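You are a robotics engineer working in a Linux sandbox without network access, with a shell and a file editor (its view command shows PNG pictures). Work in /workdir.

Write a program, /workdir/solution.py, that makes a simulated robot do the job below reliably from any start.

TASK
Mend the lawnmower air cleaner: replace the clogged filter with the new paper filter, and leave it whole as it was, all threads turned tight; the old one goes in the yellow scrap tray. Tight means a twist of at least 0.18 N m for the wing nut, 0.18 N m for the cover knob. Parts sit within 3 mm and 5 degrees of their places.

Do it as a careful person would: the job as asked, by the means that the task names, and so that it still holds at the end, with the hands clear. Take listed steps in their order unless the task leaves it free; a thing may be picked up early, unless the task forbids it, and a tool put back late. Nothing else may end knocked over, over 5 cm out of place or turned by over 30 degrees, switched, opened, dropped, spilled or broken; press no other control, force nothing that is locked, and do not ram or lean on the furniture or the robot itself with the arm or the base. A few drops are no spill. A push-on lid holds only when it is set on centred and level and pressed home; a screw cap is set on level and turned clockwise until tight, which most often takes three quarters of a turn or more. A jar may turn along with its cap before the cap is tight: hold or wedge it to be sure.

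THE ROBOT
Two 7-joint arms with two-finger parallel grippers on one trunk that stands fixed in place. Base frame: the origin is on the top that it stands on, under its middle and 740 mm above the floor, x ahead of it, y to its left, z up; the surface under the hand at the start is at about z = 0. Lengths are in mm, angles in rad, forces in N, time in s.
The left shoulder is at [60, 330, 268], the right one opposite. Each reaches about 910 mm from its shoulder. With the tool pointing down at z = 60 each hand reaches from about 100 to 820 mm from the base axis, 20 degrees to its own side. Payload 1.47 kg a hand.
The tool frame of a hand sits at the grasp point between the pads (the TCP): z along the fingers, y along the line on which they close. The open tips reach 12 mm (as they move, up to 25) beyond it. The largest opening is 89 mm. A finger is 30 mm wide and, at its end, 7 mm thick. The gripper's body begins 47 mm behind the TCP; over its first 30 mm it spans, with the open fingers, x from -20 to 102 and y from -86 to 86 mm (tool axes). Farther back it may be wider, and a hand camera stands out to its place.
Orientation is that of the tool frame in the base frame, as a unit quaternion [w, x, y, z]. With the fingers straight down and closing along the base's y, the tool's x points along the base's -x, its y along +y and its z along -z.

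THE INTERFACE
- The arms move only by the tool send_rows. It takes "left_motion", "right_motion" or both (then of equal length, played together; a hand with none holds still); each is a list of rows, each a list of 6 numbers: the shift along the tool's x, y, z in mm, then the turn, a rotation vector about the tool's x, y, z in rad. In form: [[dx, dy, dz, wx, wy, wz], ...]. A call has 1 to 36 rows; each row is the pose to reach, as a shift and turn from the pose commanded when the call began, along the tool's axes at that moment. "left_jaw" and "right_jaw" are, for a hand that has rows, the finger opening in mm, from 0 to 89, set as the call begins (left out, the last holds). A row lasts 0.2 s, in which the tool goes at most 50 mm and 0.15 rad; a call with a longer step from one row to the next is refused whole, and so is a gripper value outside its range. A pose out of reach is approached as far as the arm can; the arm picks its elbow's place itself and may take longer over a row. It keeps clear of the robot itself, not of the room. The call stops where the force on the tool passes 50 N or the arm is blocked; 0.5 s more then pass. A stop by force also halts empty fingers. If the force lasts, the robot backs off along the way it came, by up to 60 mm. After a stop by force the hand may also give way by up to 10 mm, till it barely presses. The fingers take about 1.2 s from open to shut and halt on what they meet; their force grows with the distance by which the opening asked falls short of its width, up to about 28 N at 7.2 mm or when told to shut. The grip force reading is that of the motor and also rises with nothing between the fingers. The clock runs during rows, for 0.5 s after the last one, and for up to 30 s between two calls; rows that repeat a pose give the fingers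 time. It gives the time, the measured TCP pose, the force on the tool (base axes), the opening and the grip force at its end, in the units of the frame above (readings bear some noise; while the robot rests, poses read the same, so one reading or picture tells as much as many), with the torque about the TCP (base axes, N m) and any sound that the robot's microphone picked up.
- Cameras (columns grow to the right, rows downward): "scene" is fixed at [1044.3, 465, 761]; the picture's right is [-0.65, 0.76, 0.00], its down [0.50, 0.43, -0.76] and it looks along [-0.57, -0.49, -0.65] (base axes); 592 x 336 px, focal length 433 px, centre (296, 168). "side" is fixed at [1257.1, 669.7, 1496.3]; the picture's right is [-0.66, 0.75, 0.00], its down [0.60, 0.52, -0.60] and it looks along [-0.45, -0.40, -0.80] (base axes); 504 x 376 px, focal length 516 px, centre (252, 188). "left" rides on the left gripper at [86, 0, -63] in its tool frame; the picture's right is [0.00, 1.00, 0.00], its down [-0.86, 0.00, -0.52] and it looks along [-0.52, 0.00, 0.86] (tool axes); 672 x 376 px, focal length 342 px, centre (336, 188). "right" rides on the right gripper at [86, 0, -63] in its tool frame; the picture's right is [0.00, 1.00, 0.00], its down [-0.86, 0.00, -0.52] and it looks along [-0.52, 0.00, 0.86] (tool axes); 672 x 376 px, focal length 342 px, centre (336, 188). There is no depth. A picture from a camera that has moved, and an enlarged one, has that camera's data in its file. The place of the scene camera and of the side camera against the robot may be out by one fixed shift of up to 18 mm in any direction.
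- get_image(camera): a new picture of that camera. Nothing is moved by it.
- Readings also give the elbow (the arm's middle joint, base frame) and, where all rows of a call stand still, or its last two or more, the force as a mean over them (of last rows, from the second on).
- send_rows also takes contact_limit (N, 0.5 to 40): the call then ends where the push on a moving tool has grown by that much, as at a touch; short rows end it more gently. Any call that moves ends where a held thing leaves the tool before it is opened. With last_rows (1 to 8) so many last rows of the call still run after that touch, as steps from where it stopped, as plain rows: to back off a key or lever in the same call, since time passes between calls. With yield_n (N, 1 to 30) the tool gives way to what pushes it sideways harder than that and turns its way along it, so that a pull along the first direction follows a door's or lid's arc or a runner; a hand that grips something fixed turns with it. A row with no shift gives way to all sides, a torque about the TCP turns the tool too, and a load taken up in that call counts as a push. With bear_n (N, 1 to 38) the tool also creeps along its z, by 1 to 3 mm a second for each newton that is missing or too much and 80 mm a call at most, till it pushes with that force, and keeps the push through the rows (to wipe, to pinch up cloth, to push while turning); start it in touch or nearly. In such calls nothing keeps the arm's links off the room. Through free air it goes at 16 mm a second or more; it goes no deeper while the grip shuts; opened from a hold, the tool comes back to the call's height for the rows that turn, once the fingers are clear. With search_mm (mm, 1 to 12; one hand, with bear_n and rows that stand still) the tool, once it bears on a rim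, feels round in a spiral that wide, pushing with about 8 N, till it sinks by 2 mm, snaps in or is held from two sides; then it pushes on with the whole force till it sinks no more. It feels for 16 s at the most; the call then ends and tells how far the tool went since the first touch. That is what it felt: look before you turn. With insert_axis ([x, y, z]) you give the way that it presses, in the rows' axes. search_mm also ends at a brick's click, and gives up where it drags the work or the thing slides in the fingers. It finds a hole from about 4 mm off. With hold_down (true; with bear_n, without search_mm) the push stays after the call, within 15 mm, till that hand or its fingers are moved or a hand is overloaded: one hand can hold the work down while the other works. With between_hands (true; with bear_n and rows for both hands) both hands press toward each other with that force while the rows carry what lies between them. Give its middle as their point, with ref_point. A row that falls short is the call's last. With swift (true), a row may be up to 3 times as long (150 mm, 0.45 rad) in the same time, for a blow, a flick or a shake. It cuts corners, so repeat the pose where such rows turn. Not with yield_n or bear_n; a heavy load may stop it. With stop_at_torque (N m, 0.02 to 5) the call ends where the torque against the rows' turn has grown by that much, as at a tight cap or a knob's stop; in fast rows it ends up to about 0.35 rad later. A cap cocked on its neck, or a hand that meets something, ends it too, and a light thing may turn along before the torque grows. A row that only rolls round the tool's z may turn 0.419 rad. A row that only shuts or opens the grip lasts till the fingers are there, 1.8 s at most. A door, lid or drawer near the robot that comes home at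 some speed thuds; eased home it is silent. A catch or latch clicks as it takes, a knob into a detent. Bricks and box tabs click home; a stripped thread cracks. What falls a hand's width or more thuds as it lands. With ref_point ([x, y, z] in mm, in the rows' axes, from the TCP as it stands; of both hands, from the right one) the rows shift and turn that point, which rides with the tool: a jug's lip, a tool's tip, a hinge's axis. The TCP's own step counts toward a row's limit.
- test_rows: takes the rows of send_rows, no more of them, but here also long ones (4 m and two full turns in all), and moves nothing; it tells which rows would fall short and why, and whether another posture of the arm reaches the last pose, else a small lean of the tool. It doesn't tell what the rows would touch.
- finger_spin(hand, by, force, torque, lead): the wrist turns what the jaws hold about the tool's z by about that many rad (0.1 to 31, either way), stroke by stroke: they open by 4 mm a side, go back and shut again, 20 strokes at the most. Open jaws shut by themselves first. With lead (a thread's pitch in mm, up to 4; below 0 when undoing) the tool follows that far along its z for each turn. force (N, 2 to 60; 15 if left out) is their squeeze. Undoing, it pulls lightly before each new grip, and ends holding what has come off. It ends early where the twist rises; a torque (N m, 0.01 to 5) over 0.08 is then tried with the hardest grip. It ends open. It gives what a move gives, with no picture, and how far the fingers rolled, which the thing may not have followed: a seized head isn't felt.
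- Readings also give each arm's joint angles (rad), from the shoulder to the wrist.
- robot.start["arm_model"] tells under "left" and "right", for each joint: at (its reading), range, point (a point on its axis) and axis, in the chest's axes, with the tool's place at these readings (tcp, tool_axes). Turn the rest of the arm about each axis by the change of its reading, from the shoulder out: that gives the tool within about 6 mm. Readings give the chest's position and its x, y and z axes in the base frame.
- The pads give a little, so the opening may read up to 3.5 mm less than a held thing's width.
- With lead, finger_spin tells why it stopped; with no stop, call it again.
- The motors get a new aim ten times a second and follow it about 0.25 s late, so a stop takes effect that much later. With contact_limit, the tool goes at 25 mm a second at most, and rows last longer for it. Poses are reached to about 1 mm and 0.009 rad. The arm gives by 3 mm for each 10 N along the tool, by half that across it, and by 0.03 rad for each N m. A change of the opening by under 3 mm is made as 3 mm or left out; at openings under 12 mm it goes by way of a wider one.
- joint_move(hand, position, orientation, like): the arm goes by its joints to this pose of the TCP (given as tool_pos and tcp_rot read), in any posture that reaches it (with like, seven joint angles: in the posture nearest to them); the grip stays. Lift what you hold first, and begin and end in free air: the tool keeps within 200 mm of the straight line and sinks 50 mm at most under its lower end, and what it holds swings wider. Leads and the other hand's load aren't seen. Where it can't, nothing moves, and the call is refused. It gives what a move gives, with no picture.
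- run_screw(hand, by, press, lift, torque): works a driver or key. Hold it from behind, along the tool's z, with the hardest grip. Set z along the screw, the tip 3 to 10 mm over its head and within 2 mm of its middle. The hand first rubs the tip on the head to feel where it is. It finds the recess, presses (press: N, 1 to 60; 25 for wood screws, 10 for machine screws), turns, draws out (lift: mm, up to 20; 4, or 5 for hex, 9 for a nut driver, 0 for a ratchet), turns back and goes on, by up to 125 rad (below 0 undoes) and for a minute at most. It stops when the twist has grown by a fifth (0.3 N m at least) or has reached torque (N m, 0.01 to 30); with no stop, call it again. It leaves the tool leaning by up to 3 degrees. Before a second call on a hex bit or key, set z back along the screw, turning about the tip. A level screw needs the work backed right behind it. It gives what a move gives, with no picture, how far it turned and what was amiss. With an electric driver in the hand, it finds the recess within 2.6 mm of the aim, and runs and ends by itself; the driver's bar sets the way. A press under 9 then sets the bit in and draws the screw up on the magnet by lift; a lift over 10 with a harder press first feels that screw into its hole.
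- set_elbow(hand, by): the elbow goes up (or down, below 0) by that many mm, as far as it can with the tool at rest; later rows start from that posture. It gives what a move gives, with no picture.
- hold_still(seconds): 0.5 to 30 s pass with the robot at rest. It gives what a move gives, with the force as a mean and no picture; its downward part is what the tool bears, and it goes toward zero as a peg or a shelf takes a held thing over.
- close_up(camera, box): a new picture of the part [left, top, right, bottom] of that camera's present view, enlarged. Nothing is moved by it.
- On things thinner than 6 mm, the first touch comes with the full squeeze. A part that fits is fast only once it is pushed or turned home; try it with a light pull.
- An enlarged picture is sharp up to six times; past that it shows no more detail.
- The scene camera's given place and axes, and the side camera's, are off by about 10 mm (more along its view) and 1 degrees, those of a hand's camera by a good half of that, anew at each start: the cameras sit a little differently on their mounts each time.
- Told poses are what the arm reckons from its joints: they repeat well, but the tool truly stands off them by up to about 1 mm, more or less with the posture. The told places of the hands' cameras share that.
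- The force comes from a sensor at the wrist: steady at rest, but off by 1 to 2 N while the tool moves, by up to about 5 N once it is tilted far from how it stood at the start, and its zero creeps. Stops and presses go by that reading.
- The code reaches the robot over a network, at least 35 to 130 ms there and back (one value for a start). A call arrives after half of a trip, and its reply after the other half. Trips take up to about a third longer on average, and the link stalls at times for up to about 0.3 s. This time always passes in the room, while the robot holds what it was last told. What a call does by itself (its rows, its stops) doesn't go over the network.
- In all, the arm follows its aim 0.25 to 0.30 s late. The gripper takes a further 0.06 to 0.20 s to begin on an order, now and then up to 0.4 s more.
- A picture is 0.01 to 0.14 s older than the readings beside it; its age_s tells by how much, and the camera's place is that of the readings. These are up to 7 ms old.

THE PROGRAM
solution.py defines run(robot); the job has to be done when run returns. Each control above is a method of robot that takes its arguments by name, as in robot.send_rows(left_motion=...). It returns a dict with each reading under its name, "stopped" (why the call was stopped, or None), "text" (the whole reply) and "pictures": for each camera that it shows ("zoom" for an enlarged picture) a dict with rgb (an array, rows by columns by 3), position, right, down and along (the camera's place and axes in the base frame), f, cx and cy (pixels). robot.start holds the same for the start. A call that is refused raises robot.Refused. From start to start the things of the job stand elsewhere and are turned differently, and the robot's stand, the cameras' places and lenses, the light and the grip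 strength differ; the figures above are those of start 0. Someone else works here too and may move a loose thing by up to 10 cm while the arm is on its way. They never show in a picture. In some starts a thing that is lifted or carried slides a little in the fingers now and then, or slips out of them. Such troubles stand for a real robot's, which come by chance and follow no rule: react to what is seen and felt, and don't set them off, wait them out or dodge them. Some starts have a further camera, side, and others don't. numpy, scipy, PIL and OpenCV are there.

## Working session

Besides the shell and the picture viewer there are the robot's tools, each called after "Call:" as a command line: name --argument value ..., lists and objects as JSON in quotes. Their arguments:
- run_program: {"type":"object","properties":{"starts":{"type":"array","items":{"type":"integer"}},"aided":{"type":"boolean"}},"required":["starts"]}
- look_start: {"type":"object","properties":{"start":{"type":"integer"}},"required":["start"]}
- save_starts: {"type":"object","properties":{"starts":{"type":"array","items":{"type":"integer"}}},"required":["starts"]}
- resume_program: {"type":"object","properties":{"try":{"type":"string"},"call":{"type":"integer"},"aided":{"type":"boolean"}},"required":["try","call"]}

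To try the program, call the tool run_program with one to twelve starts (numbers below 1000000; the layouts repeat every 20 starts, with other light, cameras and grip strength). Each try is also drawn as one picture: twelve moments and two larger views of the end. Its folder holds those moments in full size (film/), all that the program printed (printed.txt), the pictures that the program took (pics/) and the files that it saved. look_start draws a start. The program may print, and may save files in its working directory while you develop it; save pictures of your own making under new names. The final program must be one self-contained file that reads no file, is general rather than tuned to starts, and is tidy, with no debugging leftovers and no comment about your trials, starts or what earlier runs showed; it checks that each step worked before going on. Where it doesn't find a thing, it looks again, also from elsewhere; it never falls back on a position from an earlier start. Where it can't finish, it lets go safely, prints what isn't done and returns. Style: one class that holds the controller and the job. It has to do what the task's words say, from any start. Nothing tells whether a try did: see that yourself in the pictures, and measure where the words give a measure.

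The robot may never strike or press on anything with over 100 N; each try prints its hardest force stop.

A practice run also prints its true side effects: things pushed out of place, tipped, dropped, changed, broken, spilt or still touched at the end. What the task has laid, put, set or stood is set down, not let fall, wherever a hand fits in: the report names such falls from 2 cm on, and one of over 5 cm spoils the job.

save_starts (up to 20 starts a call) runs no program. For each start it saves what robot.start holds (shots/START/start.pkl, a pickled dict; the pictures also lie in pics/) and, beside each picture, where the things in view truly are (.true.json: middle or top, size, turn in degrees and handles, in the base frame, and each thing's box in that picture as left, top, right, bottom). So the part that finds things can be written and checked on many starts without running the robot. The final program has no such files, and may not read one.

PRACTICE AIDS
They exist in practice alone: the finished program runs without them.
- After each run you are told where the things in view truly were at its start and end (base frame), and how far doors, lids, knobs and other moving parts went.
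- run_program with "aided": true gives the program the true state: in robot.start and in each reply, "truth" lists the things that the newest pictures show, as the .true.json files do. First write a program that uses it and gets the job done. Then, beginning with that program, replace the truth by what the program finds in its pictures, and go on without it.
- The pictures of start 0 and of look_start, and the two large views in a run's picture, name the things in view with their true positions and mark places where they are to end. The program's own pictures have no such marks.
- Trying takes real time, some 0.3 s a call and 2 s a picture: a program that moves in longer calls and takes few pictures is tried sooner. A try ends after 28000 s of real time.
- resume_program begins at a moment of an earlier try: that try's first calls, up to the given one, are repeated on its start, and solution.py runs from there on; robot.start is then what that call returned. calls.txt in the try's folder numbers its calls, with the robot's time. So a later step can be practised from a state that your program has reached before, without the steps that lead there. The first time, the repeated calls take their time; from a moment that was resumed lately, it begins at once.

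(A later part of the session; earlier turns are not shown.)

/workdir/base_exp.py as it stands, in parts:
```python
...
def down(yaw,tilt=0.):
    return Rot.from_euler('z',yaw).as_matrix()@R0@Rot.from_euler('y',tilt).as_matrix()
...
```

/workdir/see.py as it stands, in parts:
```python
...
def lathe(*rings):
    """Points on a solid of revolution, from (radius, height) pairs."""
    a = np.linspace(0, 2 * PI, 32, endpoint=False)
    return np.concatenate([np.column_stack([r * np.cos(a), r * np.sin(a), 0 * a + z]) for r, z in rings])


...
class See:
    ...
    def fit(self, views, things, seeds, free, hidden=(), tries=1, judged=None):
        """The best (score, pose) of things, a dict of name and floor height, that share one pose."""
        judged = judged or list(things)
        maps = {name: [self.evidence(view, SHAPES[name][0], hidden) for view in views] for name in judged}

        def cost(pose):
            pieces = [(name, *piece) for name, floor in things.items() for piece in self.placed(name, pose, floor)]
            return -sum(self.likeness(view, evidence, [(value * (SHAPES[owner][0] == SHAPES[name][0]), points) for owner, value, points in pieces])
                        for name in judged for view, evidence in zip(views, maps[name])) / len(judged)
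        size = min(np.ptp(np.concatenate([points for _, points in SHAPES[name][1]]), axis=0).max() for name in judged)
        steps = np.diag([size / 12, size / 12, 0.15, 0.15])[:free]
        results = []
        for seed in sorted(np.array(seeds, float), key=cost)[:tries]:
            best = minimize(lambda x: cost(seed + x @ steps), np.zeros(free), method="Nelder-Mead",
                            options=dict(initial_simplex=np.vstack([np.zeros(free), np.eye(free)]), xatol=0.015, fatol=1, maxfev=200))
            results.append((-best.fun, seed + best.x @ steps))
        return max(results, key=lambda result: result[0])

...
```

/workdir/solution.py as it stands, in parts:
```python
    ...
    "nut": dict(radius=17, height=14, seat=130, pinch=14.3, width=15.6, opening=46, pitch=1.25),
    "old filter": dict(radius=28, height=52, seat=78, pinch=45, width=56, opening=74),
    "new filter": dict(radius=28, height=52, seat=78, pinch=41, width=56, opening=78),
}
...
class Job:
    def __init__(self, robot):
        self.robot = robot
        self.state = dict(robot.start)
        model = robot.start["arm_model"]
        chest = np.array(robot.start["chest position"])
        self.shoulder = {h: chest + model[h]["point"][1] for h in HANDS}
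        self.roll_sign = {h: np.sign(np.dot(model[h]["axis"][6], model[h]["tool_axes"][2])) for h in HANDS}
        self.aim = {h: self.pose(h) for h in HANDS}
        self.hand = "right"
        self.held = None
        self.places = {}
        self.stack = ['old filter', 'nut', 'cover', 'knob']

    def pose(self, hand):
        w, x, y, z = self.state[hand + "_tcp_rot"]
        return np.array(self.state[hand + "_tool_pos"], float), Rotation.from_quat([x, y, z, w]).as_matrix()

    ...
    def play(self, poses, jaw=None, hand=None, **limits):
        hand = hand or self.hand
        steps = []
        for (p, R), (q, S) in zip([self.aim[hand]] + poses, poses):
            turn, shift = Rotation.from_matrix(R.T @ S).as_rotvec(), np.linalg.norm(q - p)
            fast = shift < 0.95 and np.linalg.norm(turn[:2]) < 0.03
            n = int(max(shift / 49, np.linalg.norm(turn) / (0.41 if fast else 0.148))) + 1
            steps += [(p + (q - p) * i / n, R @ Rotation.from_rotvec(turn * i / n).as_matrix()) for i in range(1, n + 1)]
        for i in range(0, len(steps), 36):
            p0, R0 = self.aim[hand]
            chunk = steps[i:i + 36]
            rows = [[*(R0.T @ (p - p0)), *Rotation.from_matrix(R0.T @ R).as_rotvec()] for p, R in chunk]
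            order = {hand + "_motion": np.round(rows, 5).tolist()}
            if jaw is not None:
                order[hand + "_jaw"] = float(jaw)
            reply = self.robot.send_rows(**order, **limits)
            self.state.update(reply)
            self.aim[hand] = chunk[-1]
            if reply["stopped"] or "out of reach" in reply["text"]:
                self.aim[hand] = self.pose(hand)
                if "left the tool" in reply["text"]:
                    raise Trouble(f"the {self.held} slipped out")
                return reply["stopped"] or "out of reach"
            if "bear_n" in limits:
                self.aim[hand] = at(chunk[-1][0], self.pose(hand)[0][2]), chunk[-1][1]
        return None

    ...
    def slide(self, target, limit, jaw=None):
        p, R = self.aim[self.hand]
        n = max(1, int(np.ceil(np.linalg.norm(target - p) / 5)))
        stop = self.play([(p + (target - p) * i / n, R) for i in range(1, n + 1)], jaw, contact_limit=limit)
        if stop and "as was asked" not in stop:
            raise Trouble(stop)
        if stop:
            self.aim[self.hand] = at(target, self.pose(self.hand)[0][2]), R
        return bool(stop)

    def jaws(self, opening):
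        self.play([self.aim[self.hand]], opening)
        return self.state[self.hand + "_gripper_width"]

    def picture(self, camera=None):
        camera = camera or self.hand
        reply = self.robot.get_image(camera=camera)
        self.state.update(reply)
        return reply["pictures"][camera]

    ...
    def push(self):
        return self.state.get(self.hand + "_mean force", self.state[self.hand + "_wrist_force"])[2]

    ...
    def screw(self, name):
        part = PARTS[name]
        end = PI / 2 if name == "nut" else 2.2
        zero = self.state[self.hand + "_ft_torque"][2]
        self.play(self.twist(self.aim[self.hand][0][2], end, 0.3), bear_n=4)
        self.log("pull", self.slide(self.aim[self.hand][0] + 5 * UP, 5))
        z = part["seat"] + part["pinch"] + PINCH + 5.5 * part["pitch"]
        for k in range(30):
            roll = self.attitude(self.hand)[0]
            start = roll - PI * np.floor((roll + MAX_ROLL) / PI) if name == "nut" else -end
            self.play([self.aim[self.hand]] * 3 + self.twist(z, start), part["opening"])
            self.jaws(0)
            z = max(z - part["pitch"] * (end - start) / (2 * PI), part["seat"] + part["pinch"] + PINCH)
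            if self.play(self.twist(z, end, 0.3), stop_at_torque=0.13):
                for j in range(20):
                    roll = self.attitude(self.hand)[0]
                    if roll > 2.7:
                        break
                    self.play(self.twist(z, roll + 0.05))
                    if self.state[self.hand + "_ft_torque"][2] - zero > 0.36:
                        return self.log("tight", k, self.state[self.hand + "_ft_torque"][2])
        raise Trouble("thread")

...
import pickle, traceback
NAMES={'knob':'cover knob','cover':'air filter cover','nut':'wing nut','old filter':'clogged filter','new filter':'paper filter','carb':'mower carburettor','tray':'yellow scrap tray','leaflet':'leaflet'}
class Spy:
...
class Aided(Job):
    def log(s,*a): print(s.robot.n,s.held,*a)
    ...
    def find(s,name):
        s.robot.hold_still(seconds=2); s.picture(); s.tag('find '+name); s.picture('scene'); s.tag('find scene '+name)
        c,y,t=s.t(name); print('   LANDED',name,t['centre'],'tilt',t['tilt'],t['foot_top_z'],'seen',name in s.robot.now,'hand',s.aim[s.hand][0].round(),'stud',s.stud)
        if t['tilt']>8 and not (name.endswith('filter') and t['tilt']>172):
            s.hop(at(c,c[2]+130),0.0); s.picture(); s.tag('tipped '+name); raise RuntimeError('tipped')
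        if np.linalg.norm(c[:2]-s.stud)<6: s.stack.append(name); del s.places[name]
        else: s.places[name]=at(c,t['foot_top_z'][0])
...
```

View /workdir/v.png

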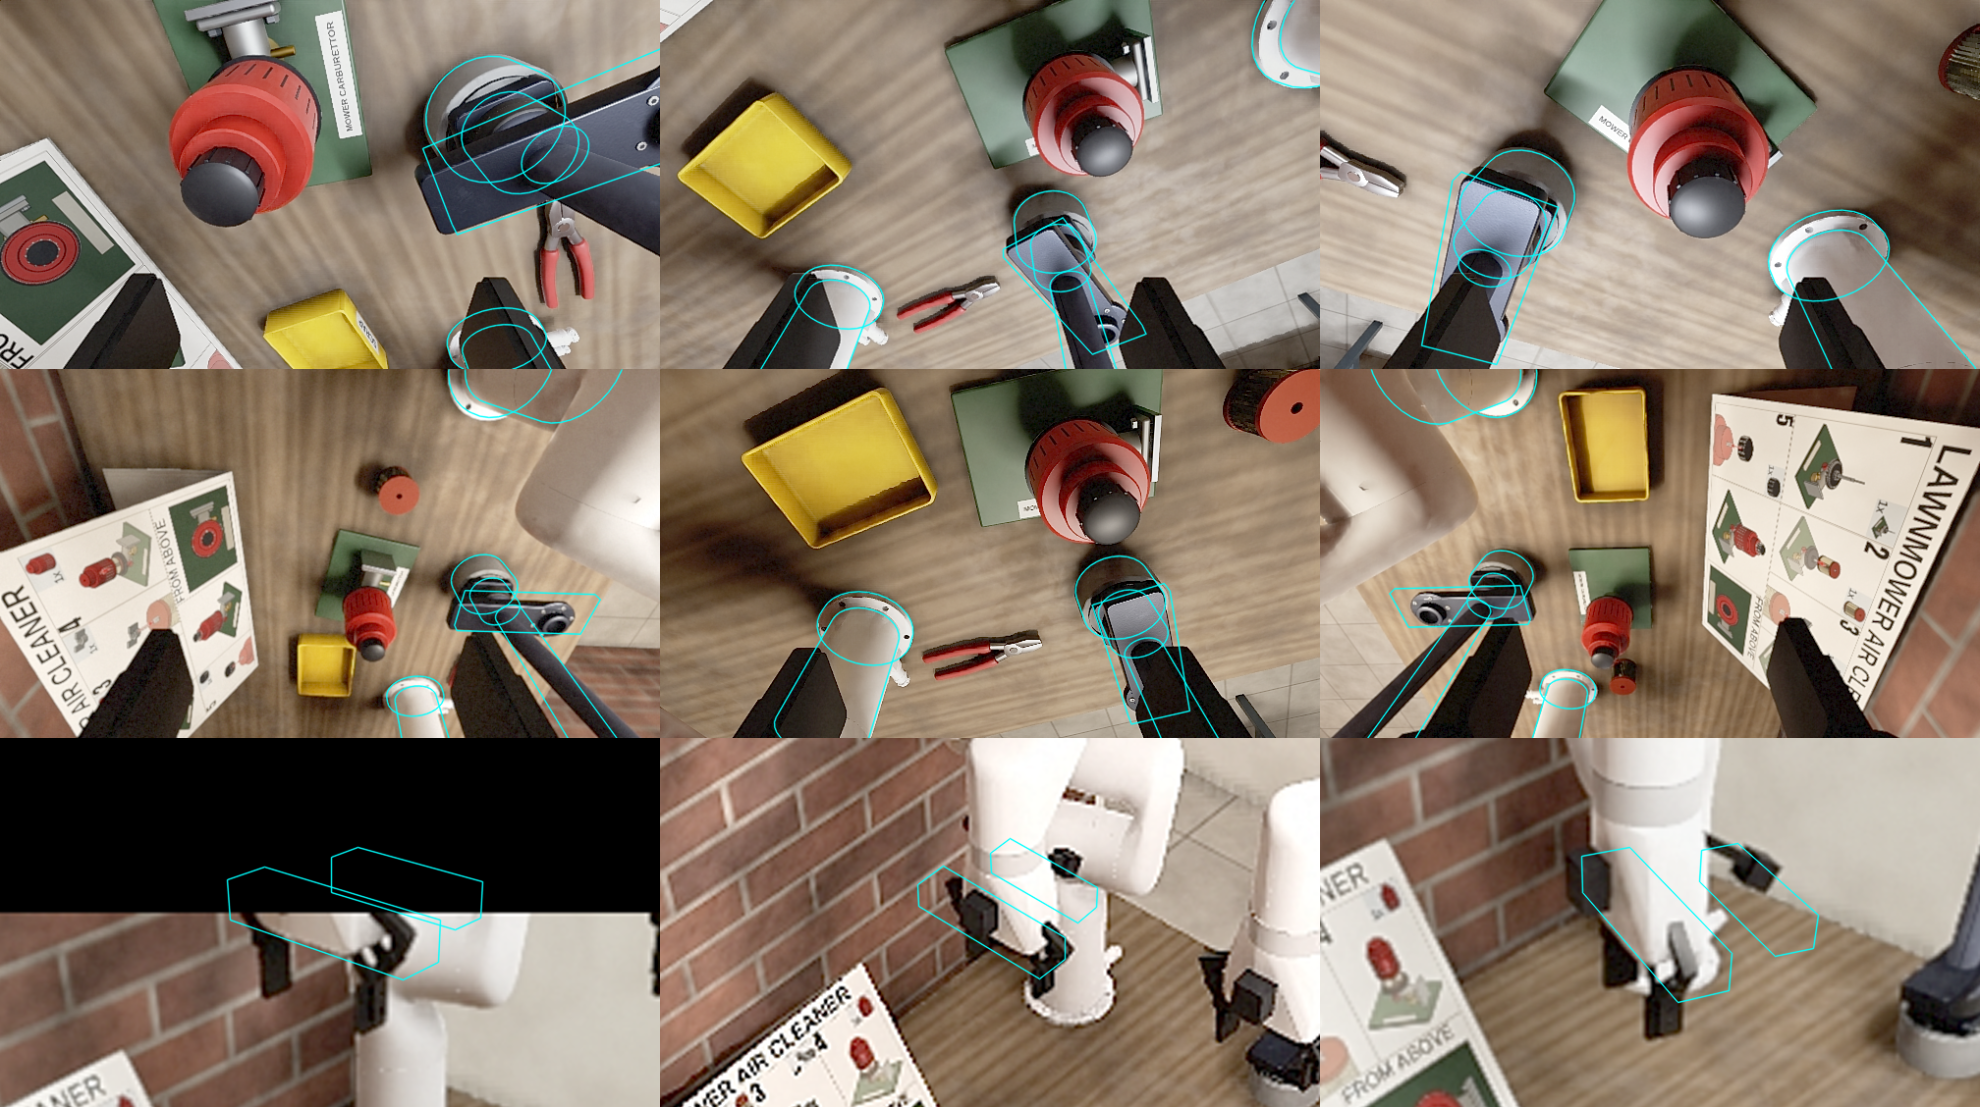

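```bash
cd /workdir && cat > job2.py <<'E'
"""Replace the filter of a lawnmower air cleaner.

Lengths are in mm and angles in rad. A thing's pose is (x, y, heading, tip, floor): where its middle
is, how it is turned, how far its axis is tipped from upright, and the height that it rests on.
A hand's roll is its turn about the tool's axis, counted from "camera pointing away from the shoulder".
"""
import cv2
import numpy as np
from scipy.optimize import minimize
from scipy.spatial.transform import Rotation

PI = np.pi
UP = np.array([0.0, 0.0, 1.0])
DOWN = np.diag([1.0, -1.0, -1.0])
HANDS = ("left", "right")


def wrap(angle):
    return (angle + PI) % (2 * PI) - PI


def turn(heading, tip=0.0):
    """Rotation by tip about y, then by heading about z."""
    c, s, ct, st = np.cos(heading), np.sin(heading), np.cos(tip), np.sin(tip)
    return np.array([[c * ct, -s, c * st], [s * ct, c, s * st], [-st, 0, ct]])


def at(xy, z):
    return np.array([xy[0], xy[1], z], float)


def lathe(*rings):
    """Points on a solid of revolution, from (radius, height) pairs."""
    a = np.linspace(0, 2 * PI, 32, endpoint=False)
    return np.concatenate([np.column_stack([r * np.cos(a), r * np.sin(a), 0 * a + z]) for r, z in rings])


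def block(xs, ys, zs):
    return np.array([(x, y, z) for x in xs for y in ys for z in zs], float)


# seat: height of its foot on the carburettor; low: how near its foot the fingertips go;
# rest: how high over the seat it stops when merely put on the stud; pitch: of its thread.
PARTS = {
    "old filter": dict(radius=28, height=52, seat=78, low=33, width=56, opening=74, rest=0),
    "new filter": dict(radius=28, height=52, seat=78, low=29, width=56, opening=78, rest=0),
    "nut": dict(radius=17, height=14, seat=130, low=2.3, width=15.6, opening=46, rest=7.5, pitch=1.25),
    "cover": dict(radius=38.5, height=82, seat=72, low=64, width=47.6, opening=68, rest=0),
    "knob": dict(radius=17, height=19, seat=154, low=2.5, width=33.5, opening=48, rest=4.6, pitch=1.0),
}
STUD_TOP = 168
PINCH = 12  # from the TCP to where the pads pinch, and again from there to the fingertips
TIGHT = 0.36  # N m, twice the least that is asked
WALL = 140  # from the leaflet's middle to the wall that it stands against

# What things look like: a colour, and convex pieces with how much of that colour each shows.
FILTER = [(1, lathe((28, 0), (28, 5))), (0, lathe((27, 5), (27, 46.2))), (1, lathe((28, 46.2), (28, 52))),
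          (1, lathe((28, 52))), (0, lathe((4.4, 52.1))), (0, lathe((4.4, -0.1)))]
SHAPES = {
    "old filter": ("red", FILTER),
    "new filter": ("red", FILTER),
    "nut": ("grey", [(0.6, lathe((8.1, 0), (8.1, 6.7))), (1, lathe((8.1, 6.7))), (0.3, lathe((4.2, 6.8))),
                     *[(value, block((-1.7, 1.7), (7 * s, 16.4 * s), zs))
                       for s in (-1, 1) for value, zs in ((0.6, (3, 12)), (1, (11.5, 12.6)))]]),
    "cover": ("red", [(1, lathe((38.1, 0), (38.1, 59), (35.3, 62.8))), (1, lathe((35.3, 62.8))),
                      (1, lathe((24.1, 62.8), (24.1, 80), (23.1, 82))), (1, lathe((23.1, 82))),
                      (0, lathe((3.4, 82.1))), (0, lathe((35.5, -0.1)))]),
    "knob": ("black", [(1, lathe((16.6, 0), (16.6, 16.7))), (1, lathe((16.6, 16.7), (3, 19)))]),
    "carburettor": ("green", [(1, block((-95, 95), (-69.5, 69.5), (0, 9.6))), (0, lathe((41, 70), (41, 76)))]),
    "stud": ("grey", [(0.6, lathe((r, low), (r, high)))
                      for r, low, high in ((4, 0, 48), (4, 52, 60), (2.5, 60, 76), (2.5, 76, 90))]),
    "tray": ("yellow", [(1, np.vstack([block((-70, 70), (-50, 50), [0]), block((-75, 75), (-55, 55), [35])]))]),
    "leaflet": ("white", [(1, np.vstack([block(np.linspace(-210, 210, 9), [141 * s - 96], [265 * s])
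                                         for s in np.linspace(0, 1, 7)]))]),
}
CORNERS = {name: np.vstack([points for _, points in pieces]) for name, (_, pieces) in SHAPES.items()}
SIZES = {name: np.ptp(points, axis=0).max() for name, points in CORNERS.items()}
MAST = [lathe((50, 0), (50, 90)), block((-115, 68), (-35, 35), (85, 105)), lathe(*[(22, z) for z in range(100, 700, 60)])]
BENCH = np.stack(np.meshgrid(np.arange(-150, 1000, 10.0), np.arange(-800, 800, 10.0), indexing="ij"), axis=-1)


class Job:
    """The controller and the job. A step that goes wrong raises RuntimeError and is tried again."""

    def __init__(self, robot):
        self.robot = robot
        self.state = dict(robot.start)
        chest = np.array(robot.start["chest position"])
        self.shoulder = {hand: chest + robot.start["arm_model"][hand]["point"][1] for hand in HANDS}
        self.aim = {hand: self.tool(hand) for hand in HANDS}  # the poses last commanded
        self.mount = {hand: np.zeros(6) for hand in HANDS}  # each camera's shift and turn from its told place
        self.main = self.hand = "right"  # the hand that works on the stud, and the hand in use
        self.stack = ["old filter", "nut", "cover", "knob"]  # what is on the stud, from below
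        self.places = {}  # poses of the other things
        self.fallen = set()  # parts that may lie in any attitude
        self.held = None
        self.grip = None  # the held part's foot in the tool frame, and the tool's tilt against its axis
        self.released = {}  # the tool's orientation when each part was set down
        self.missed = []  # tool poses from which a part could not be seen, gripped or set down
        self.wood = np.zeros(BENCH.shape[:2])  # evidence that the bench is bare

    # ---- Arm geometry

    def tool(self, hand):
        w, x, y, z = self.state[hand + "_tcp_rot"]
        return np.array(self.state[hand + "_tool_pos"], float), Rotation.from_quat([x, y, z, w]).as_matrix()

    def azimuth(self, hand, p):
        return np.arctan2(p[..., 1] - self.shoulder[hand][1], p[..., 0] - self.shoulder[hand][0])

    def radius(self, hand, p):
        return np.linalg.norm(p[..., :2] - self.shoulder[hand][:2], axis=-1)

    def axes(self, hand, p, roll, z=-UP):
        x = turn(self.azimuth(hand, p - 200 * z) - roll)[:, 0]
        x = x - x @ z / (1 - z[2]) * (z - UP)
        return np.column_stack([x, np.cross(z, x), z])

    def roll(self, hand, p, R):
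        x, z = R[..., 0], R[..., 2]
        level = x + x[..., 2:] / (1 - z[..., 2:]) * z
        return wrap(self.azimuth(hand, p - 200 * z) - np.arctan2(level[..., 1], level[..., 0]))

    def stretch(self, hand, p, z=-UP):
        """Distance from shoulder to wrist, which can be 649 at the most."""
        out = p - 247 * z - self.shoulder[hand]
        along = (out * z).sum(axis=-1)
        return np.hypot(np.sqrt(np.maximum((out ** 2).sum(axis=-1) - along ** 2, 0)) - 76, along)

    def tilt_for(self, hand, p):
        """The least outward tilt with which the hand reaches p, or None."""
        for tilt in (0, 0.15, 0.3, 0.45, 0.6):
            if self.radius(hand, p) > 200 and self.stretch(hand, p, turn(self.azimuth(hand, p), -tilt) @ -UP) < 630:
                return tilt
        return None

    # ---- Free space

    def wall_gap(self, p):
        if "leaflet" not in self.places:
            return np.full(np.shape(p)[:-1], 1000.0)
        pose = self.places["leaflet"]
        return WALL - (p[..., :2] - pose[:2]) @ turn(pose[2])[:2, 1]

    def columns(self, but=None):
        """Obstacles as upright columns (x, y, radius, bottom, top)."""
        columns = [(0, 0, 48, 0, 90), (30, 0, 42, 85, 105), (-70, 0, 42, 0, 125), (0, 0, 20, 0, 900)]
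        for hand in HANDS:
            columns += [(*self.shoulder[hand][:2], *size) for size in ((64, 0, 14), (50, 0, 900), (95, 170, 380))]
        for name, pose in self.places.items():
            if name == "leaflet":
                local = [(u, v, 14, min(265, (v + 100) * 1.9))
                         for u in np.linspace(-200, 200, 17) for v in (-86, -66, -46, -20, 10, 45, 85)]
            elif name == "tray":
                local = [(u, v, 4, 35) for u in np.linspace(-72, 72, 11) for v in np.linspace(-52, 52, 8)
                         if abs(u) > 70 or abs(v) > 50] + [(u, 0, 50, 4) for u in (-22, 22)]
            elif name == "carburettor":
                local = [(u, v, 25, 10) for u in (-72, -24, 24, 72) for v in (-47, 0, 47)]
                local += [(u, 0, 32, 76) for u in (-60, 60)] + [(0, 0, 42, 76), (0, 0, 8, STUD_TOP)]
                local += [(0, 0, PARTS[n]["radius"], PARTS[n]["seat"] + PARTS[n]["height"]) for n in self.stack if n != but]
            else:
                points = np.vstack(self.solids(name, pose))
                local = [(0, 0, np.linalg.norm(points[:, :2] - pose[:2], axis=1).max(), points[:, 2].max())] * (name != but)
            columns += [(*(pose[:2] + turn(pose[2])[:2, :2] @ (u, v)), r, 0, top) for u, v, r, top in local]
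        return np.array(columns, float)

    def balls(self, opening, carried=False):
        """The hand, and what it carries, as balls (x, y, z, radius) in the tool frame."""
        gap, tip = opening / 2, 25 - 13 * (opening / 89) ** 3
        balls = [(0, 0, -125, 45), (0, 0, -185, 48), (0, 0, -247, 60), (86, 0, -66, 20), (55, 0, -85, 18), (-50, 0, -100, 27)]
        for s in (-1, 1):
            balls += [(x, s * (gap + 3), tip - 6, 6) for x in (-9, 0, 9)] + [(x, s * (gap + 6), -3, 9) for x in (-7, 7)]
            balls += [(0, s * (gap + 11), -24, 16), (0, s * (gap + 21), -55, 20), (0, s * 25, -80, 32)]
        if carried:
            (foot, tilt), r, h = self.grip, PARTS[self.held]["radius"], PARTS[self.held]["height"]
            points = np.vstack([lathe((0.6 * r, z))[::4] for z in (0.3 * r, h - 0.3 * r)] + [[0, 0, 0.3 * r]])
            balls += [(*point, 0.45 * r) for point in foot + points @ (DOWN @ turn(0, tilt))]
        return np.array(balls, float)

    def gaps(self, P, R, balls, columns):
        """For each tool pose and ball: its centre, and its distance from the nearest column."""
        centres = P[:, None] + np.einsum("nij,bj->nbi", R, balls[:, :3])
        x, y, z = centres.astype(np.float32).transpose(2, 0, 1)[..., None]
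        cx, cy, r, bottom, top = columns.astype(np.float32).T
        across, above = np.hypot(x - cx, y - cy) - r, np.maximum(z - top, bottom - z)
        gap = np.hypot(np.maximum(across, 0), np.maximum(above, 0)) + np.minimum(np.maximum(across, above), 0)
        return centres, gap.min(axis=2) - balls[:, 3]

    def strain(self, hand, P, R, opening, but=None):
        """A cost for each tool pose: near 0 if it is roomy and easy to reach, over 20 if it won't do."""
        balls = self.balls(opening)
        centres, gap = self.gaps(P, R, balls, self.columns(but))
        gap = np.minimum(gap, self.wall_gap(centres) + 10 - balls[:, 3])
        gap = np.where(balls[:, 2] < -40, np.minimum(gap, centres[..., 2] - balls[:, 3]) - 5, gap)
        cost = (2 * np.exp(-np.maximum(gap, -40) / 4) + 0.1 * np.exp(-np.maximum(gap, 0) / 30)).sum(axis=1)
        z, roll = R[..., 2], self.roll(hand, P, R)
        lean = np.arccos(np.clip(-z[:, 2], -1, 1))
        cost += lean + 100 * np.maximum(0, abs(roll) - 2.3 + 0.5 * np.minimum(lean, 0.6))
        cost += np.maximum(0, np.maximum(self.stretch(hand, P, z), self.stretch(hand, P - 50 * z, z)) - 632)
        cost += 0.5 * np.maximum(0, 205 - np.minimum(self.radius(hand, P), self.radius(hand, P - 247 * z)))
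        for p, S in self.missed:
            cost += 6 * (np.linalg.norm(P - p, axis=1) < 40) * (np.einsum("nij,ij->n", R, S) > 2.9)
        return cost + 0.03 * abs(roll - self.roll(hand, *self.aim[hand]))

    def free_spots(self, name, hands):
        """A few (cost, place) pairs on the bare bench where these hands can set the part down."""
        grid, columns = BENCH.reshape(-1, 2), self.columns(name)
        room = np.linalg.norm(grid[:, None] - columns[:, :2], axis=2) - columns[:, 2] - 35 * (columns[:, 4] > 70)
        bare = 10 * cv2.distanceTransform((self.wood > 0.2).astype(np.uint8), cv2.DIST_L2, 5).ravel()
        room = np.minimum.reduce([room.min(axis=1), bare + 10, self.wall_gap(grid) - 120]) - PARTS[name]["radius"]
        cost = np.linalg.norm(grid - self.places["carburettor"][:2], axis=1) + 6 * np.maximum(0, 60 - room) + 30 * np.maximum(0, 25 - room)
        cost += 8 * np.maximum(0, 170 - grid[:, 0]) + 3 * np.maximum(0, abs(grid[:, 1]) - 330)
        for hand in hands:
            r = self.radius(hand, grid)
            cost += 5 * np.maximum(0, np.maximum(280 - r, r - 590))
            cost += 5 * np.maximum(0, 260 - self.radius(HANDS[hand == "left"], grid))
        spots = []
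        for _ in range(6):
            best = np.argmin(cost)
            spots.append((cost[best] / 150, at(grid[best], 0)))
            cost[np.linalg.norm(grid - grid[best], axis=1) < 70] = np.inf
        return [(cost - spots[0][0], spot) for cost, spot in spots]

    # ---- Moving

    def order(self, control, **arguments):
        reply = getattr(self.robot, control)(**arguments)
        self.state.update(reply)
        return reply

    def rows(self, poses):
        p0, R0 = self.aim[self.hand]
        rows = [[*(R0.T @ (p - p0)), *Rotation.from_matrix(R0.T @ R).as_rotvec()] for p, R in poses]
        return {self.hand + "_motion": np.round(rows, 5).tolist()}

    def play(self, poses, jaw=None, **limits):
        """Take the hand in use through these poses; returns why it stopped short, or None."""
        steps = []
        for (p, R), (q, S) in zip([self.aim[self.hand]] + poses, poses):
            swing, shift = Rotation.from_matrix(R.T @ S).as_rotvec(), np.linalg.norm(q - p)
            only_rolls = shift < 0.95 and np.linalg.norm(swing[:2]) < 0.03
            n = int(max(shift / 49, np.linalg.norm(swing) / (0.41 if only_rolls else 0.148))) + 1
            steps += [(p + (q - p) * i / n, R @ Rotation.from_rotvec(swing * i / n).as_matrix()) for i in range(1, n + 1)]
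        if jaw is not None:
            limits[self.hand + "_jaw"] = float(jaw)
        for i in range(0, len(steps), 36):
            reply = self.order("send_rows", **self.rows(steps[i:i + 36]), **limits)
            p, R = steps[i:i + 36][-1]
            self.aim[self.hand] = at(p, self.tool(self.hand)[0][2]) if "bear_n" in limits else p, R
            if reply["stopped"] or "out of reach" in reply["text"]:
                self.aim[self.hand] = self.tool(self.hand)
                if "left the tool" in reply["text"]:
                    raise RuntimeError(f"the {self.held} slipped out of the fingers")
                return reply["stopped"] or "a pose was out of reach"
        return None

    def route(self, way, R, step):
        """Poses through the points of a way, turning to R on its longest level leg and keeping within reach."""
        hand = self.hand
        start, R0 = self.aim[hand]
        ends = np.array([[self.roll(hand, start, R0), *R0[:, 2]], [self.roll(hand, way[-1], R), *R[:, 2]]])
        farthest = max(638, self.stretch(hand, start, R0[:, 2]) + 1, self.stretch(hand, way[-1], R[:, 2]) + 1)
        spans = [np.linalg.norm((b - a)[:2]) for a, b in zip([start] + way, way)]
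        turning = int(np.argmax(spans)) if max(spans) > 5 else (len(way) - 1) // 2
        t, poses = np.linspace(0, 1, 100), []
        for leg, end in enumerate(way):
            line = start + np.outer(t, end - start)
            attitude = ends[0] + np.outer(np.clip(t + leg - turning, 0, 1), ends[1] - ends[0])
            roll, z = attitude[:, 0], attitude[:, 1:] / np.linalg.norm(attitude[:, 1:], axis=1)[:, None]
            for centre, keep in ((np.zeros(2), 190), (self.shoulder[hand][:2], 300)):
                out = line[:, :2] - centre
                r = np.linalg.norm(out, axis=1)
                line[:, :2] += out * np.maximum(0, np.minimum(r[0] + t * (r[-1] - r[0]), keep) / r - 1)[:, None]
            for _ in range(3):
                line[:, :2] -= out / r[:, None] * np.maximum(0, self.stretch(hand, line, z) - farthest)[:, None]
            swing = np.hypot(np.diff(np.unwrap(self.azimuth(hand, line - 200 * z)) - roll), np.linalg.norm(np.diff(z, axis=0), axis=1))
            limit = 0.38 if np.linalg.norm(end - start) < 2 and z[:, 2].max() < -0.9998 else 0.135
            rows = np.append(0, np.cumsum(np.maximum(np.linalg.norm(np.diff(line, axis=0), axis=1) / step, swing / limit) + 1e-9))
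            n = int(np.ceil(rows[-1]))
            for done in np.append(np.arange(0.5, n), n) / n if n > 1 else [1]:
                v = np.array([np.interp(done * rows[-1], rows, c) for c in np.column_stack([line, roll, z]).T])
                poses.append((v[:3], self.axes(hand, v[:3], v[3], v[4:] / np.linalg.norm(v[4:]))))
            start = end
        return poses

    def travel(self, way, R=None, jaw=None, step=None):
        hand = self.hand
        poses = self.route(way, self.aim[hand][1] if R is None else R, step or (25 if self.held else 45))
        at_a_time = 8 if self.wall_gap(self.shoulder[hand]) < 330 else len(poses)
        for i in range(0, len(poses), at_a_time):
            self.mind_elbow()
            stop = self.play(poses[i:i + at_a_time], jaw)
            if stop:
                raise RuntimeError(stop)
        (p, R), (q, S) = self.aim[hand], self.tool(hand)
        self.aim[hand] = p + 0.4 * (q - p), Rotation.from_rotvec(0.4 * Rotation.from_matrix(S @ R.T).as_rotvec()).as_matrix() @ R

    def mind_elbow(self):
        """Swing the elbow away from the wall when it has drifted near it."""
        hand, shoulder = self.hand, self.shoulder[self.hand]
        side = turn(self.azimuth(hand, self.aim[hand][0]))[:, 1]
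        side = side * np.sign(self.wall_gap(shoulder + side) - self.wall_gap(shoulder))
        for _ in range(3):
            elbow = np.array(self.state[hand + "_elbow"])
            away = (elbow - shoulder) @ side
            if self.wall_gap(elbow) > 290 or away > 120 or (away < 0 and self.wall_gap(elbow) > 220):
                return
            self.order("set_elbow", hand=hand, by=-35 if away > 0 else 60)

    def way_to(self, p, R, opening):
        """Up, across and down to p, as low as clears everything."""
        start = self.aim[self.hand][0]
        columns = self.columns(self.held)
        balls = self.balls(max(opening, self.state[self.hand + "_gripper_width"]), bool(self.held))
        for z in np.arange(max(start[2], p[2]), 900, 12):
            way = [at(start, z)] * int(z > start[2] + 1) + [at(p, z)] + [p] * int(z > p[2] + 1)
            level = [pose for pose in self.route(way, R, 25) if pose[0][2] > z - 0.5]
            if self.gaps(*map(np.array, zip(*level)), balls, columns[columns[:, 4] < 300])[1].min() > 14:
                return way
        return [p]

    def hop(self, p, R, jaw=None):
        self.travel(self.way_to(p, R, jaw or 0), R, jaw)

    def reaches(self, p, R, back):
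        """Whether the arm can hop to `back` mm short of this pose and go in from there."""
        poses = self.route(self.way_to(p - back * R[:, 2], R, 0) + [p], R, 45)
        poses = poses[::-(len(poses) // 36 + 1)][::-1]
        return "fall short" not in self.robot.test_rows(**self.rows(poses))["text"]

    def slide(self, target, limit):
        """Go straight to target, gently; returns whether something was touched on the way."""
        p, R = self.aim[self.hand]
        n = max(1, int(np.ceil(np.linalg.norm(target - p) / 5)))
        stop = self.play([(p + (target - p) * i / n, R) for i in range(1, n + 1)], contact_limit=limit)
        if stop and "as was asked" not in stop:
            raise RuntimeError(stop)
        if stop:
            way = (target - p) / np.linalg.norm(target - p)
            self.aim[self.hand] = p + way * (way @ (self.tool(self.hand)[0] - p)), R
        return bool(stop)

    def twist(self, z, roll, step=0.38):
        """Poses that roll the hand on the stud's axis while it goes to height z."""
        p, R = self.aim[self.hand]
        first, stud = self.roll(self.hand, p, R), self.places["carburettor"]
        n = max(1, int(np.ceil(abs(roll - first) / step)))
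        return [(at(stud, p[2] + (z - p[2]) * i / n), self.axes(self.hand, at(stud, z), first + (roll - first) * i / n))
                for i in range(1, n + 1)]

    def jaws(self, opening):
        self.play([self.aim[self.hand]], opening)
        return self.state[self.hand + "_gripper_width"]

    def stow(self):
        """Put the hand in use out of the other one's way."""
        hand = self.hand
        side = np.sign(self.shoulder[hand][1])
        spots = [at(self.shoulder[hand] + r * turn(side * a)[:, 0], 400) for r in (340, 470) for a in np.arange(0, 1.45, 0.2)]
        poses = [(p, self.axes(hand, p, roll)) for p in spots for roll in np.linspace(-2, 2, 9) if abs(p[1]) < 680]
        P, R = map(np.array, zip(*poses))
        cost = self.strain(hand, P, R, 89) + np.maximum(0, 130 - self.wall_gap(P)) / 10
        self.hop(*poses[np.argmin(cost - np.linalg.norm(P[:, :2] - self.places["carburettor"][:2], axis=1) / 200)], 89)
        if self.wall_gap(self.shoulder[hand]) > 330:
            self.order("set_elbow", hand=hand, by=150)

    def use(self, hand):
        if hand != self.hand:
            self.stow()
            self.hand = hand

    # ---- Seeing

    def view(self, picture, hand):
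        """A picture with its camera, maps from -1 to 1 of each colour, and what of the robot is in the way."""
        rgb = cv2.GaussianBlur(picture["rgb"].astype(np.float32), (0, 0), 0.9)
        r, g, b = np.log(rgb + 4).transpose(2, 0, 1)
        rg, gb, light = r - g, g - b, (r + g + b) / 3
        brown = (rg > 0.1) & (gb > 0.1) & (abs(rg - gb) < 0.35) & (light > 3)
        tint, level = (np.median((r - b)[brown]), np.median(light[brown])) if brown.any() else (0.55, 4.3)
        warm = (r - b) / tint
        around = cv2.medianBlur(np.clip(warm[::8, ::8] * 100, 45, 130).astype(np.uint8), 15) / 100
        maps = dict(red=(rg - gb - 0.3) / 0.15, yellow=(gb - rg - 0.6) / 0.25, green=(0.22 * tint - rg) / 0.12,
                    grey=(0.62 - warm / cv2.resize(around, rgb.shape[1::-1])) / 0.3,
                    black=(-1.9 - np.log(np.maximum(warm * np.exp(light - level), 0.02))) / 0.8,
                    white=np.minimum((0.6 - abs(warm)) / 0.2, (light - level - 0.1) / 0.25))
        maps["wood"] = -np.maximum.reduce([(0.55 - warm) / 0.2, maps["yellow"], maps["red"], maps["green"]])
        p, R = self.tool(hand)
        gap = self.state[hand + "_gripper_width"] / 2
        own = [p + np.vstack([block((-13, 13), (s * (gap - 2), s * (gap + 11)), [28 - 13 * (gap / 44.5) ** 3]),
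                              block((-20, 20), (s * (gap - 2), s * (gap + 30)), [-35])]) @ R.T for s in (-1, 1)]
        for arm in HANDS:
            joints = [at(self.shoulder[arm], 0), self.shoulder[arm], np.array(self.state[arm + "_elbow"])]
            own += [np.vstack([lathe((45, -30), (r, 0), (45, 30))[::2] + q for q in np.linspace(a, b, 6)])
                    for r, a, b in zip((65, 85), joints, joints[1:])]
        return dict(hand=hand, rgb=rgb, position=np.array(picture["position"], float), f=picture["f"], own=own + MAST,
                    centre=np.array([picture["cx"], picture["cy"]]) - 0.5,
                    axes=np.array([picture[k] for k in ("right", "down", "along")], float),
                    maps={colour: np.clip(m, -1, 1).astype(np.float32) for colour, m in maps.items()})

    def look(self):
        return self.view(self.order("get_image", camera=self.hand)["pictures"][self.hand], self.hand)

    def project(self, view, points, mount=None):
        """Pixels and depths of points."""
        mount = self.mount[view["hand"]] if mount is None else mount
        q = ((points - view["position"]) @ view["axes"].T - mount[:3]) @ cv2.Rodrigues(mount[3:])[0]
        return view["centre"] + view["f"] * q[..., :2] / np.maximum(q[..., 2:], 1), q[..., 2]

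    def paint(self, canvas, pixels, value):
        if len(pixels) > 2:
            hull = cv2.convexHull(np.round(np.clip(pixels, -8000, 8000) * 16).astype(np.int32))
            cv2.fillConvexPoly(canvas, hull, value, shift=4)

    def masked(self, view, *but):
        """The view with the robot and all known things masked out, but for the things named."""
        hidden = list(view["own"])
        for name, pose in self.places.items():
            if name == "carburettor" and name not in but:
                hidden += [lathe((44, 10), (44, 78)) + at(pose, 0), lathe((6, 78), (6, STUD_TOP)) + at(pose, 0)]
                hidden += [points for part in self.stack for points in self.solids(part, pose + (0, 0, 0, 0, PARTS[part]["seat"]))]
            elif name not in (*but, "tray", *self.fallen):
                hidden += self.solids(name, pose)
        if self.held and view["hand"] == self.hand:
            (p, R), (foot, tilt), part = self.tool(self.hand), self.grip, PARTS[self.held]
            hull = lathe((part["radius"] + 3, -6), (part["radius"] + 3, part["height"]))
            hidden.append(p + (foot + hull @ (DOWN @ turn(0, tilt))) @ R.T)
        seen = np.ones(view["rgb"].shape[:2], np.uint8)
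        for points in hidden:
            pixels, depth = self.project(view, points)
            self.paint(seen, pixels[depth > 20], 0)
        return dict(view, seen=seen, maps={colour: m * seen for colour, m in view["maps"].items()})

    def frame(self, name, pose):
        """The foot and the axes of a thing that rests at this pose."""
        R, points = turn(pose[2], pose[3]), CORNERS[name]
        return at(pose[:2] - R[:2, 2] * points[:, 2].max() / 2, pose[4] - (points @ R[2]).min()), R

    def solids(self, name, pose):
        foot, R = self.frame(name, pose)
        return [foot + points @ R.T for _, points in SHAPES[name][1]]

    def pieces(self, name, pose):
        """(colour, amount of it, points) for each piece of a thing and of what shows with it on the stud."""
        group = {name: pose[4]}
        if name == "carburettor":
            shown = self.stack[self.stack.index("cover"):] if "cover" in self.stack else self.stack[:1]
            group.update({part: PARTS[part]["seat"] for part in shown}, stud=78)
        elif pose[4] > 60:
            group.update(stud=78)
        return [(SHAPES[part][0], value, points) for part, floor in group.items()
                for (value, _), points in zip(SHAPES[part][1], self.solids(part, [*pose[:4], floor]))]

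    def likeness(self, view, colour, pieces):
        """How well a colour fills the pieces' outline and ends at it, from -1 to 1."""
        shown = []
        for own, value, points in sorted(pieces, key=lambda piece: -np.linalg.norm(piece[2].mean(axis=0) - view["position"])):
            pixels, depth = self.project(view, points)
            shown.append((value * (own == colour), pixels[depth > 20]))
        corners = np.concatenate([pixels for value, pixels in shown if value])
        if len(corners) < 3:
            return 0.0
        size = np.array(view["seen"].shape[::-1])
        low, high = np.maximum(corners.min(axis=0), -size / 2), np.minimum(corners.max(axis=0), 1.5 * size)
        if (np.minimum(high, size) <= np.maximum(low, 0)).any():
            return 0.0
        zoom = 72 / (high - low).max()
        origin = (low + high) / 2 - 47.5 / zoom
        mask = np.zeros((192, 192), np.uint8)
        for value, pixels in shown:
            self.paint(mask, (pixels - origin) * 2 * zoom + 0.5, int(255 * value))
        mask = cv2.resize(mask, (96, 96), interpolation=cv2.INTER_AREA) / np.float32(255)
        blur = cv2.GaussianBlur(mask, (0, 0), 3.5)
        patch = cv2.warpAffine(view["maps"][colour], zoom * np.column_stack([np.eye(2), -origin]), (96, 96))
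        inner, outer = mask * (1.04 - blur), (1 - mask) * blur
        return float((inner * patch).sum() / (inner.sum() + 1) - (outer * patch).sum() / (outer.sum() + 1)) / 2

    def round(self, name, pose):
        return name in PARTS and name != "nut" and abs(np.sin(pose[3])) < 0.1

    def match(self, views, name, seeds, tries):
        """The (likeness, pose) pairs reached from the most promising seeds, best first."""
        colours = [SHAPES[name][0]] + ["red"] * (name == "carburettor" and bool(self.stack))

        def cost(pose):
            pieces = self.pieces(name, pose)
            return -sum(self.likeness(view, colour, pieces) for view in views for colour in colours) / len(colours)

        results = []
        for seed in sorted(seeds, key=cost)[:tries]:
            n = 2 if self.round(name, seed) else 3
            steps = np.diag([SIZES[name] / 14, SIZES[name] / 14, 0.15, 0, 0])[:n]
            best = minimize(lambda x: cost(seed + x @ steps), np.zeros(n), method="Nelder-Mead",
                            options=dict(initial_simplex=np.eye(n + 1, n, -1), xatol=0.03, fatol=1, maxfev=120))
            results.append((-best.fun, seed + best.x @ steps))
        return sorted(results, key=lambda result: -result[0])

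    def edges(self, view, name, pose, reach):
        """Points of the visible outlines, their normals in the picture, the best edge near each and its strength."""
        seen = cv2.erode(view["seen"], np.ones((7, 7)), borderValue=0)
        marks = []
        for _, _, points in sorted(self.pieces(name, pose), key=lambda piece: np.linalg.norm(piece[2].mean(axis=0) - view["position"])):
            pixels = np.clip(self.project(view, points)[0], -2000, 2000)
            ring = cv2.convexHull(pixels.astype(np.float32), returnPoints=False)[:, 0]
            ring = np.append(ring, ring[0])
            sides = np.diff(pixels[ring], axis=0)
            run = np.append(0, np.cumsum(np.linalg.norm(sides, axis=1) + 1e-6))
            t = np.arange(0.5, run[-1], np.clip(run[-1] / 60, 2, 8))
            spots = np.column_stack([np.interp(t, run, c) for c in points[ring].T])
            normals = (sides / np.diff(run)[:, None])[np.searchsorted(run, t) - 1] @ [[0, 1], [-1, 0]]
            on = self.project(view, spots)[0]
            u, v = np.clip(np.round(on), 0, np.array(seen.shape[::-1]) - 1).astype(int).T
            marks.append(np.hstack([spots, normals, on])[seen[v, u] > 0])
            self.paint(seen, pixels, 0)
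        spots, normals, on = np.split(np.concatenate(marks), [3, 5], axis=1)
        if not len(spots):
            return spots, normals, on, np.zeros(0)
        offsets = np.arange(-reach - 1, reach + 1.1, 0.25)
        lines = cv2.remap(view["rgb"], (on[:, None] + offsets[:, None] * normals[:, None]).astype(np.float32), None, cv2.INTER_CUBIC)
        step = np.linalg.norm(lines[:, 6:] - lines[:, :-6], axis=2)
        contrast = step / (step + 0.12 * np.linalg.norm(lines.mean(axis=1), axis=1)[:, None] + 4)
        crest = (step[:, 1:-1] >= step[:, 2:]) & (step[:, 1:-1] >= step[:, :-2])
        strength = crest * contrast[:, 1:-1] ** 2 * np.exp(-(offsets[4:-4] / reach) ** 2)
        return spots, normals, on + offsets[4:-4][strength.argmax(axis=1), None] * normals, strength.max(axis=1)

    def refine(self, views, name, pose, slack=10.0, calibrate=False):
        """Fit outlines to the pictures' edges, and the camera's mount too if asked: (how well, pose)."""
        hand = views[0]["hand"]
        scale = np.array([slack, slack, 1e-3 if self.round(name, pose) else 0.5, 5, 5, 12, 0.008, 0.008, 0.008])[:9 if calibrate else 3]
        for reach in (9, 9, 7, 5, 4, 3, 2, 2) if calibrate else (5, 3, 2):
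            marks = []
            for view in views:
                own = pose
                if reach > 5:
                    own = self.match([view], name, [pose + [*shift, 0, 0] for shift in block((-8, 0, 8), (-8, 0, 8), [0])], 1)[0][1]
                spots, *rest = self.edges(view, name, own, reach)
                marks.append((view, (spots - at(own, 0)) @ turn(own[2] - pose[2]), *rest))

            def misses(x):
                R, shift, mount = turn(x[2]), at(pose[:2] + x[:2], 0), x[3:] if calibrate else None
                return np.concatenate([((self.project(view, spots @ R.T + shift, mount)[0] - pixels) * normals).sum(axis=1)
                                       for view, spots, normals, pixels, _ in marks])

            weights = np.concatenate([mark[-1] for mark in marks])
            x = np.append(np.zeros(3), self.mount[hand])[:len(scale)]
            for spread in (reach, reach / 2, reach / 3):
                miss = misses(x)
                slopes = np.column_stack([(misses(x + 0.01 * step) - miss) * 100 for step in np.diag(scale)])
                pull = slopes.T * weights / (1 + (miss / spread) ** 2) ** 2
                x = x - scale * np.linalg.solve(pull @ slopes + 3 * np.eye(len(x)), pull @ miss + 3 * x / scale)
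            quality = (weights / (1 + misses(x) ** 2)).sum() / (len(weights) + 10)
            pose = pose + [*x[:3], 0, 0]
            if calibrate:
                self.mount[hand] = x[3:]
        return quality, pose

    def pinpoint(self, view, name, pose):
        starts = [pose + [x, y, a, 0, 0] for x, y in ((0, 0), (2.5, 0), (-2.5, 0), (0, 2.5), (0, -2.5))
                  for a in ((-0.3, 0, 0.3) if name == "nut" else [0])]
        return max((self.refine([view], name, start) for start in starts), key=lambda result: result[0])

    def from_above(self, view, colour, z, grid):
        pixels, depth = self.project(view, np.concatenate([grid, 0 * grid[..., :1] + z], axis=-1))
        pixels[depth < 20] = -9
        return cv2.remap(view["maps"][colour], pixels.astype(np.float32), None, cv2.INTER_LINEAR)

    def blobs(self, views, name):
        """Places on the bench that show a patch of the thing's colour and size."""
        cell = max(2.5, SIZES[name] / 16)
        grid = np.stack(np.meshgrid(np.arange(-150, 1000, cell), np.arange(-800, 800, cell), indexing="ij"), axis=-1)
        z = 10 if name == "carburettor" else 0.65 * CORNERS[name][:, 2].max()
        found = sum(np.maximum(0, self.from_above(view, SHAPES[name][0], z, grid)) for view in views)
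        spread = SIZES[name] / 4 / cell
        patches = cv2.GaussianBlur(found, (0, 0), spread) - cv2.GaussianBlur(found, (0, 0), 2.5 * spread)
        peaks = (patches == cv2.dilate(patches, np.ones((9, 9)))) & (patches > 0.01)
        if name != "leaflet":
            peaks &= self.wall_gap(grid) > -10
        return grid[peaks][np.argsort(-patches[peaks])]

    def seeds(self, name, spot):
        """Poses to try for a thing near a spot."""
        floor = 0.0
        for below, half, height in (("carburettor", (95, 70), 9.6), ("tray", (70, 50), 4)):
            if name in PARTS and below in self.places:
                pose = self.places[below]
                floor += height * (abs((spot - pose[:2]) @ turn(pose[2])[:2, :2]) < half).all()
        tips = [0]
        if name in self.fallen:
            tips += [PI / 2] if "filter" in name else [PI / 2, PI]
        seeds = []
        for tip in tips:
            pose = np.array([*spot, 0, tip, floor])
            headings = [0] if self.round(name, pose) else np.arange(12 if tip == PI / 2 or name == "leaflet" else 6) * PI / 6
            shifts = [(0, 0), (1, 0), (-1, 0), (0, 1), (0, -1)] * np.array(SIZES[name] / 5)
            seeds.append([pose + [*shift, heading, 0, 0] for shift in shifts for heading in headings])
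        if name == "leaflet":
            return [[pose for pose in seeds[0] if turn(pose[2])[:2, 1] @ (pose[:2] - (200, 0)) > 0]]
        return seeds

    def detect(self, view, name, avoid=()):
        """The pose of a thing in a view, or None: first where it was last seen, then anywhere."""
        view = self.masked(view, name)
        last = self.places.get(name)
        spots = [spot for spot in self.blobs([view], name) if all(np.linalg.norm(spot - wrong) > 25 for wrong in avoid)]
        if last is not None and name not in self.fallen:
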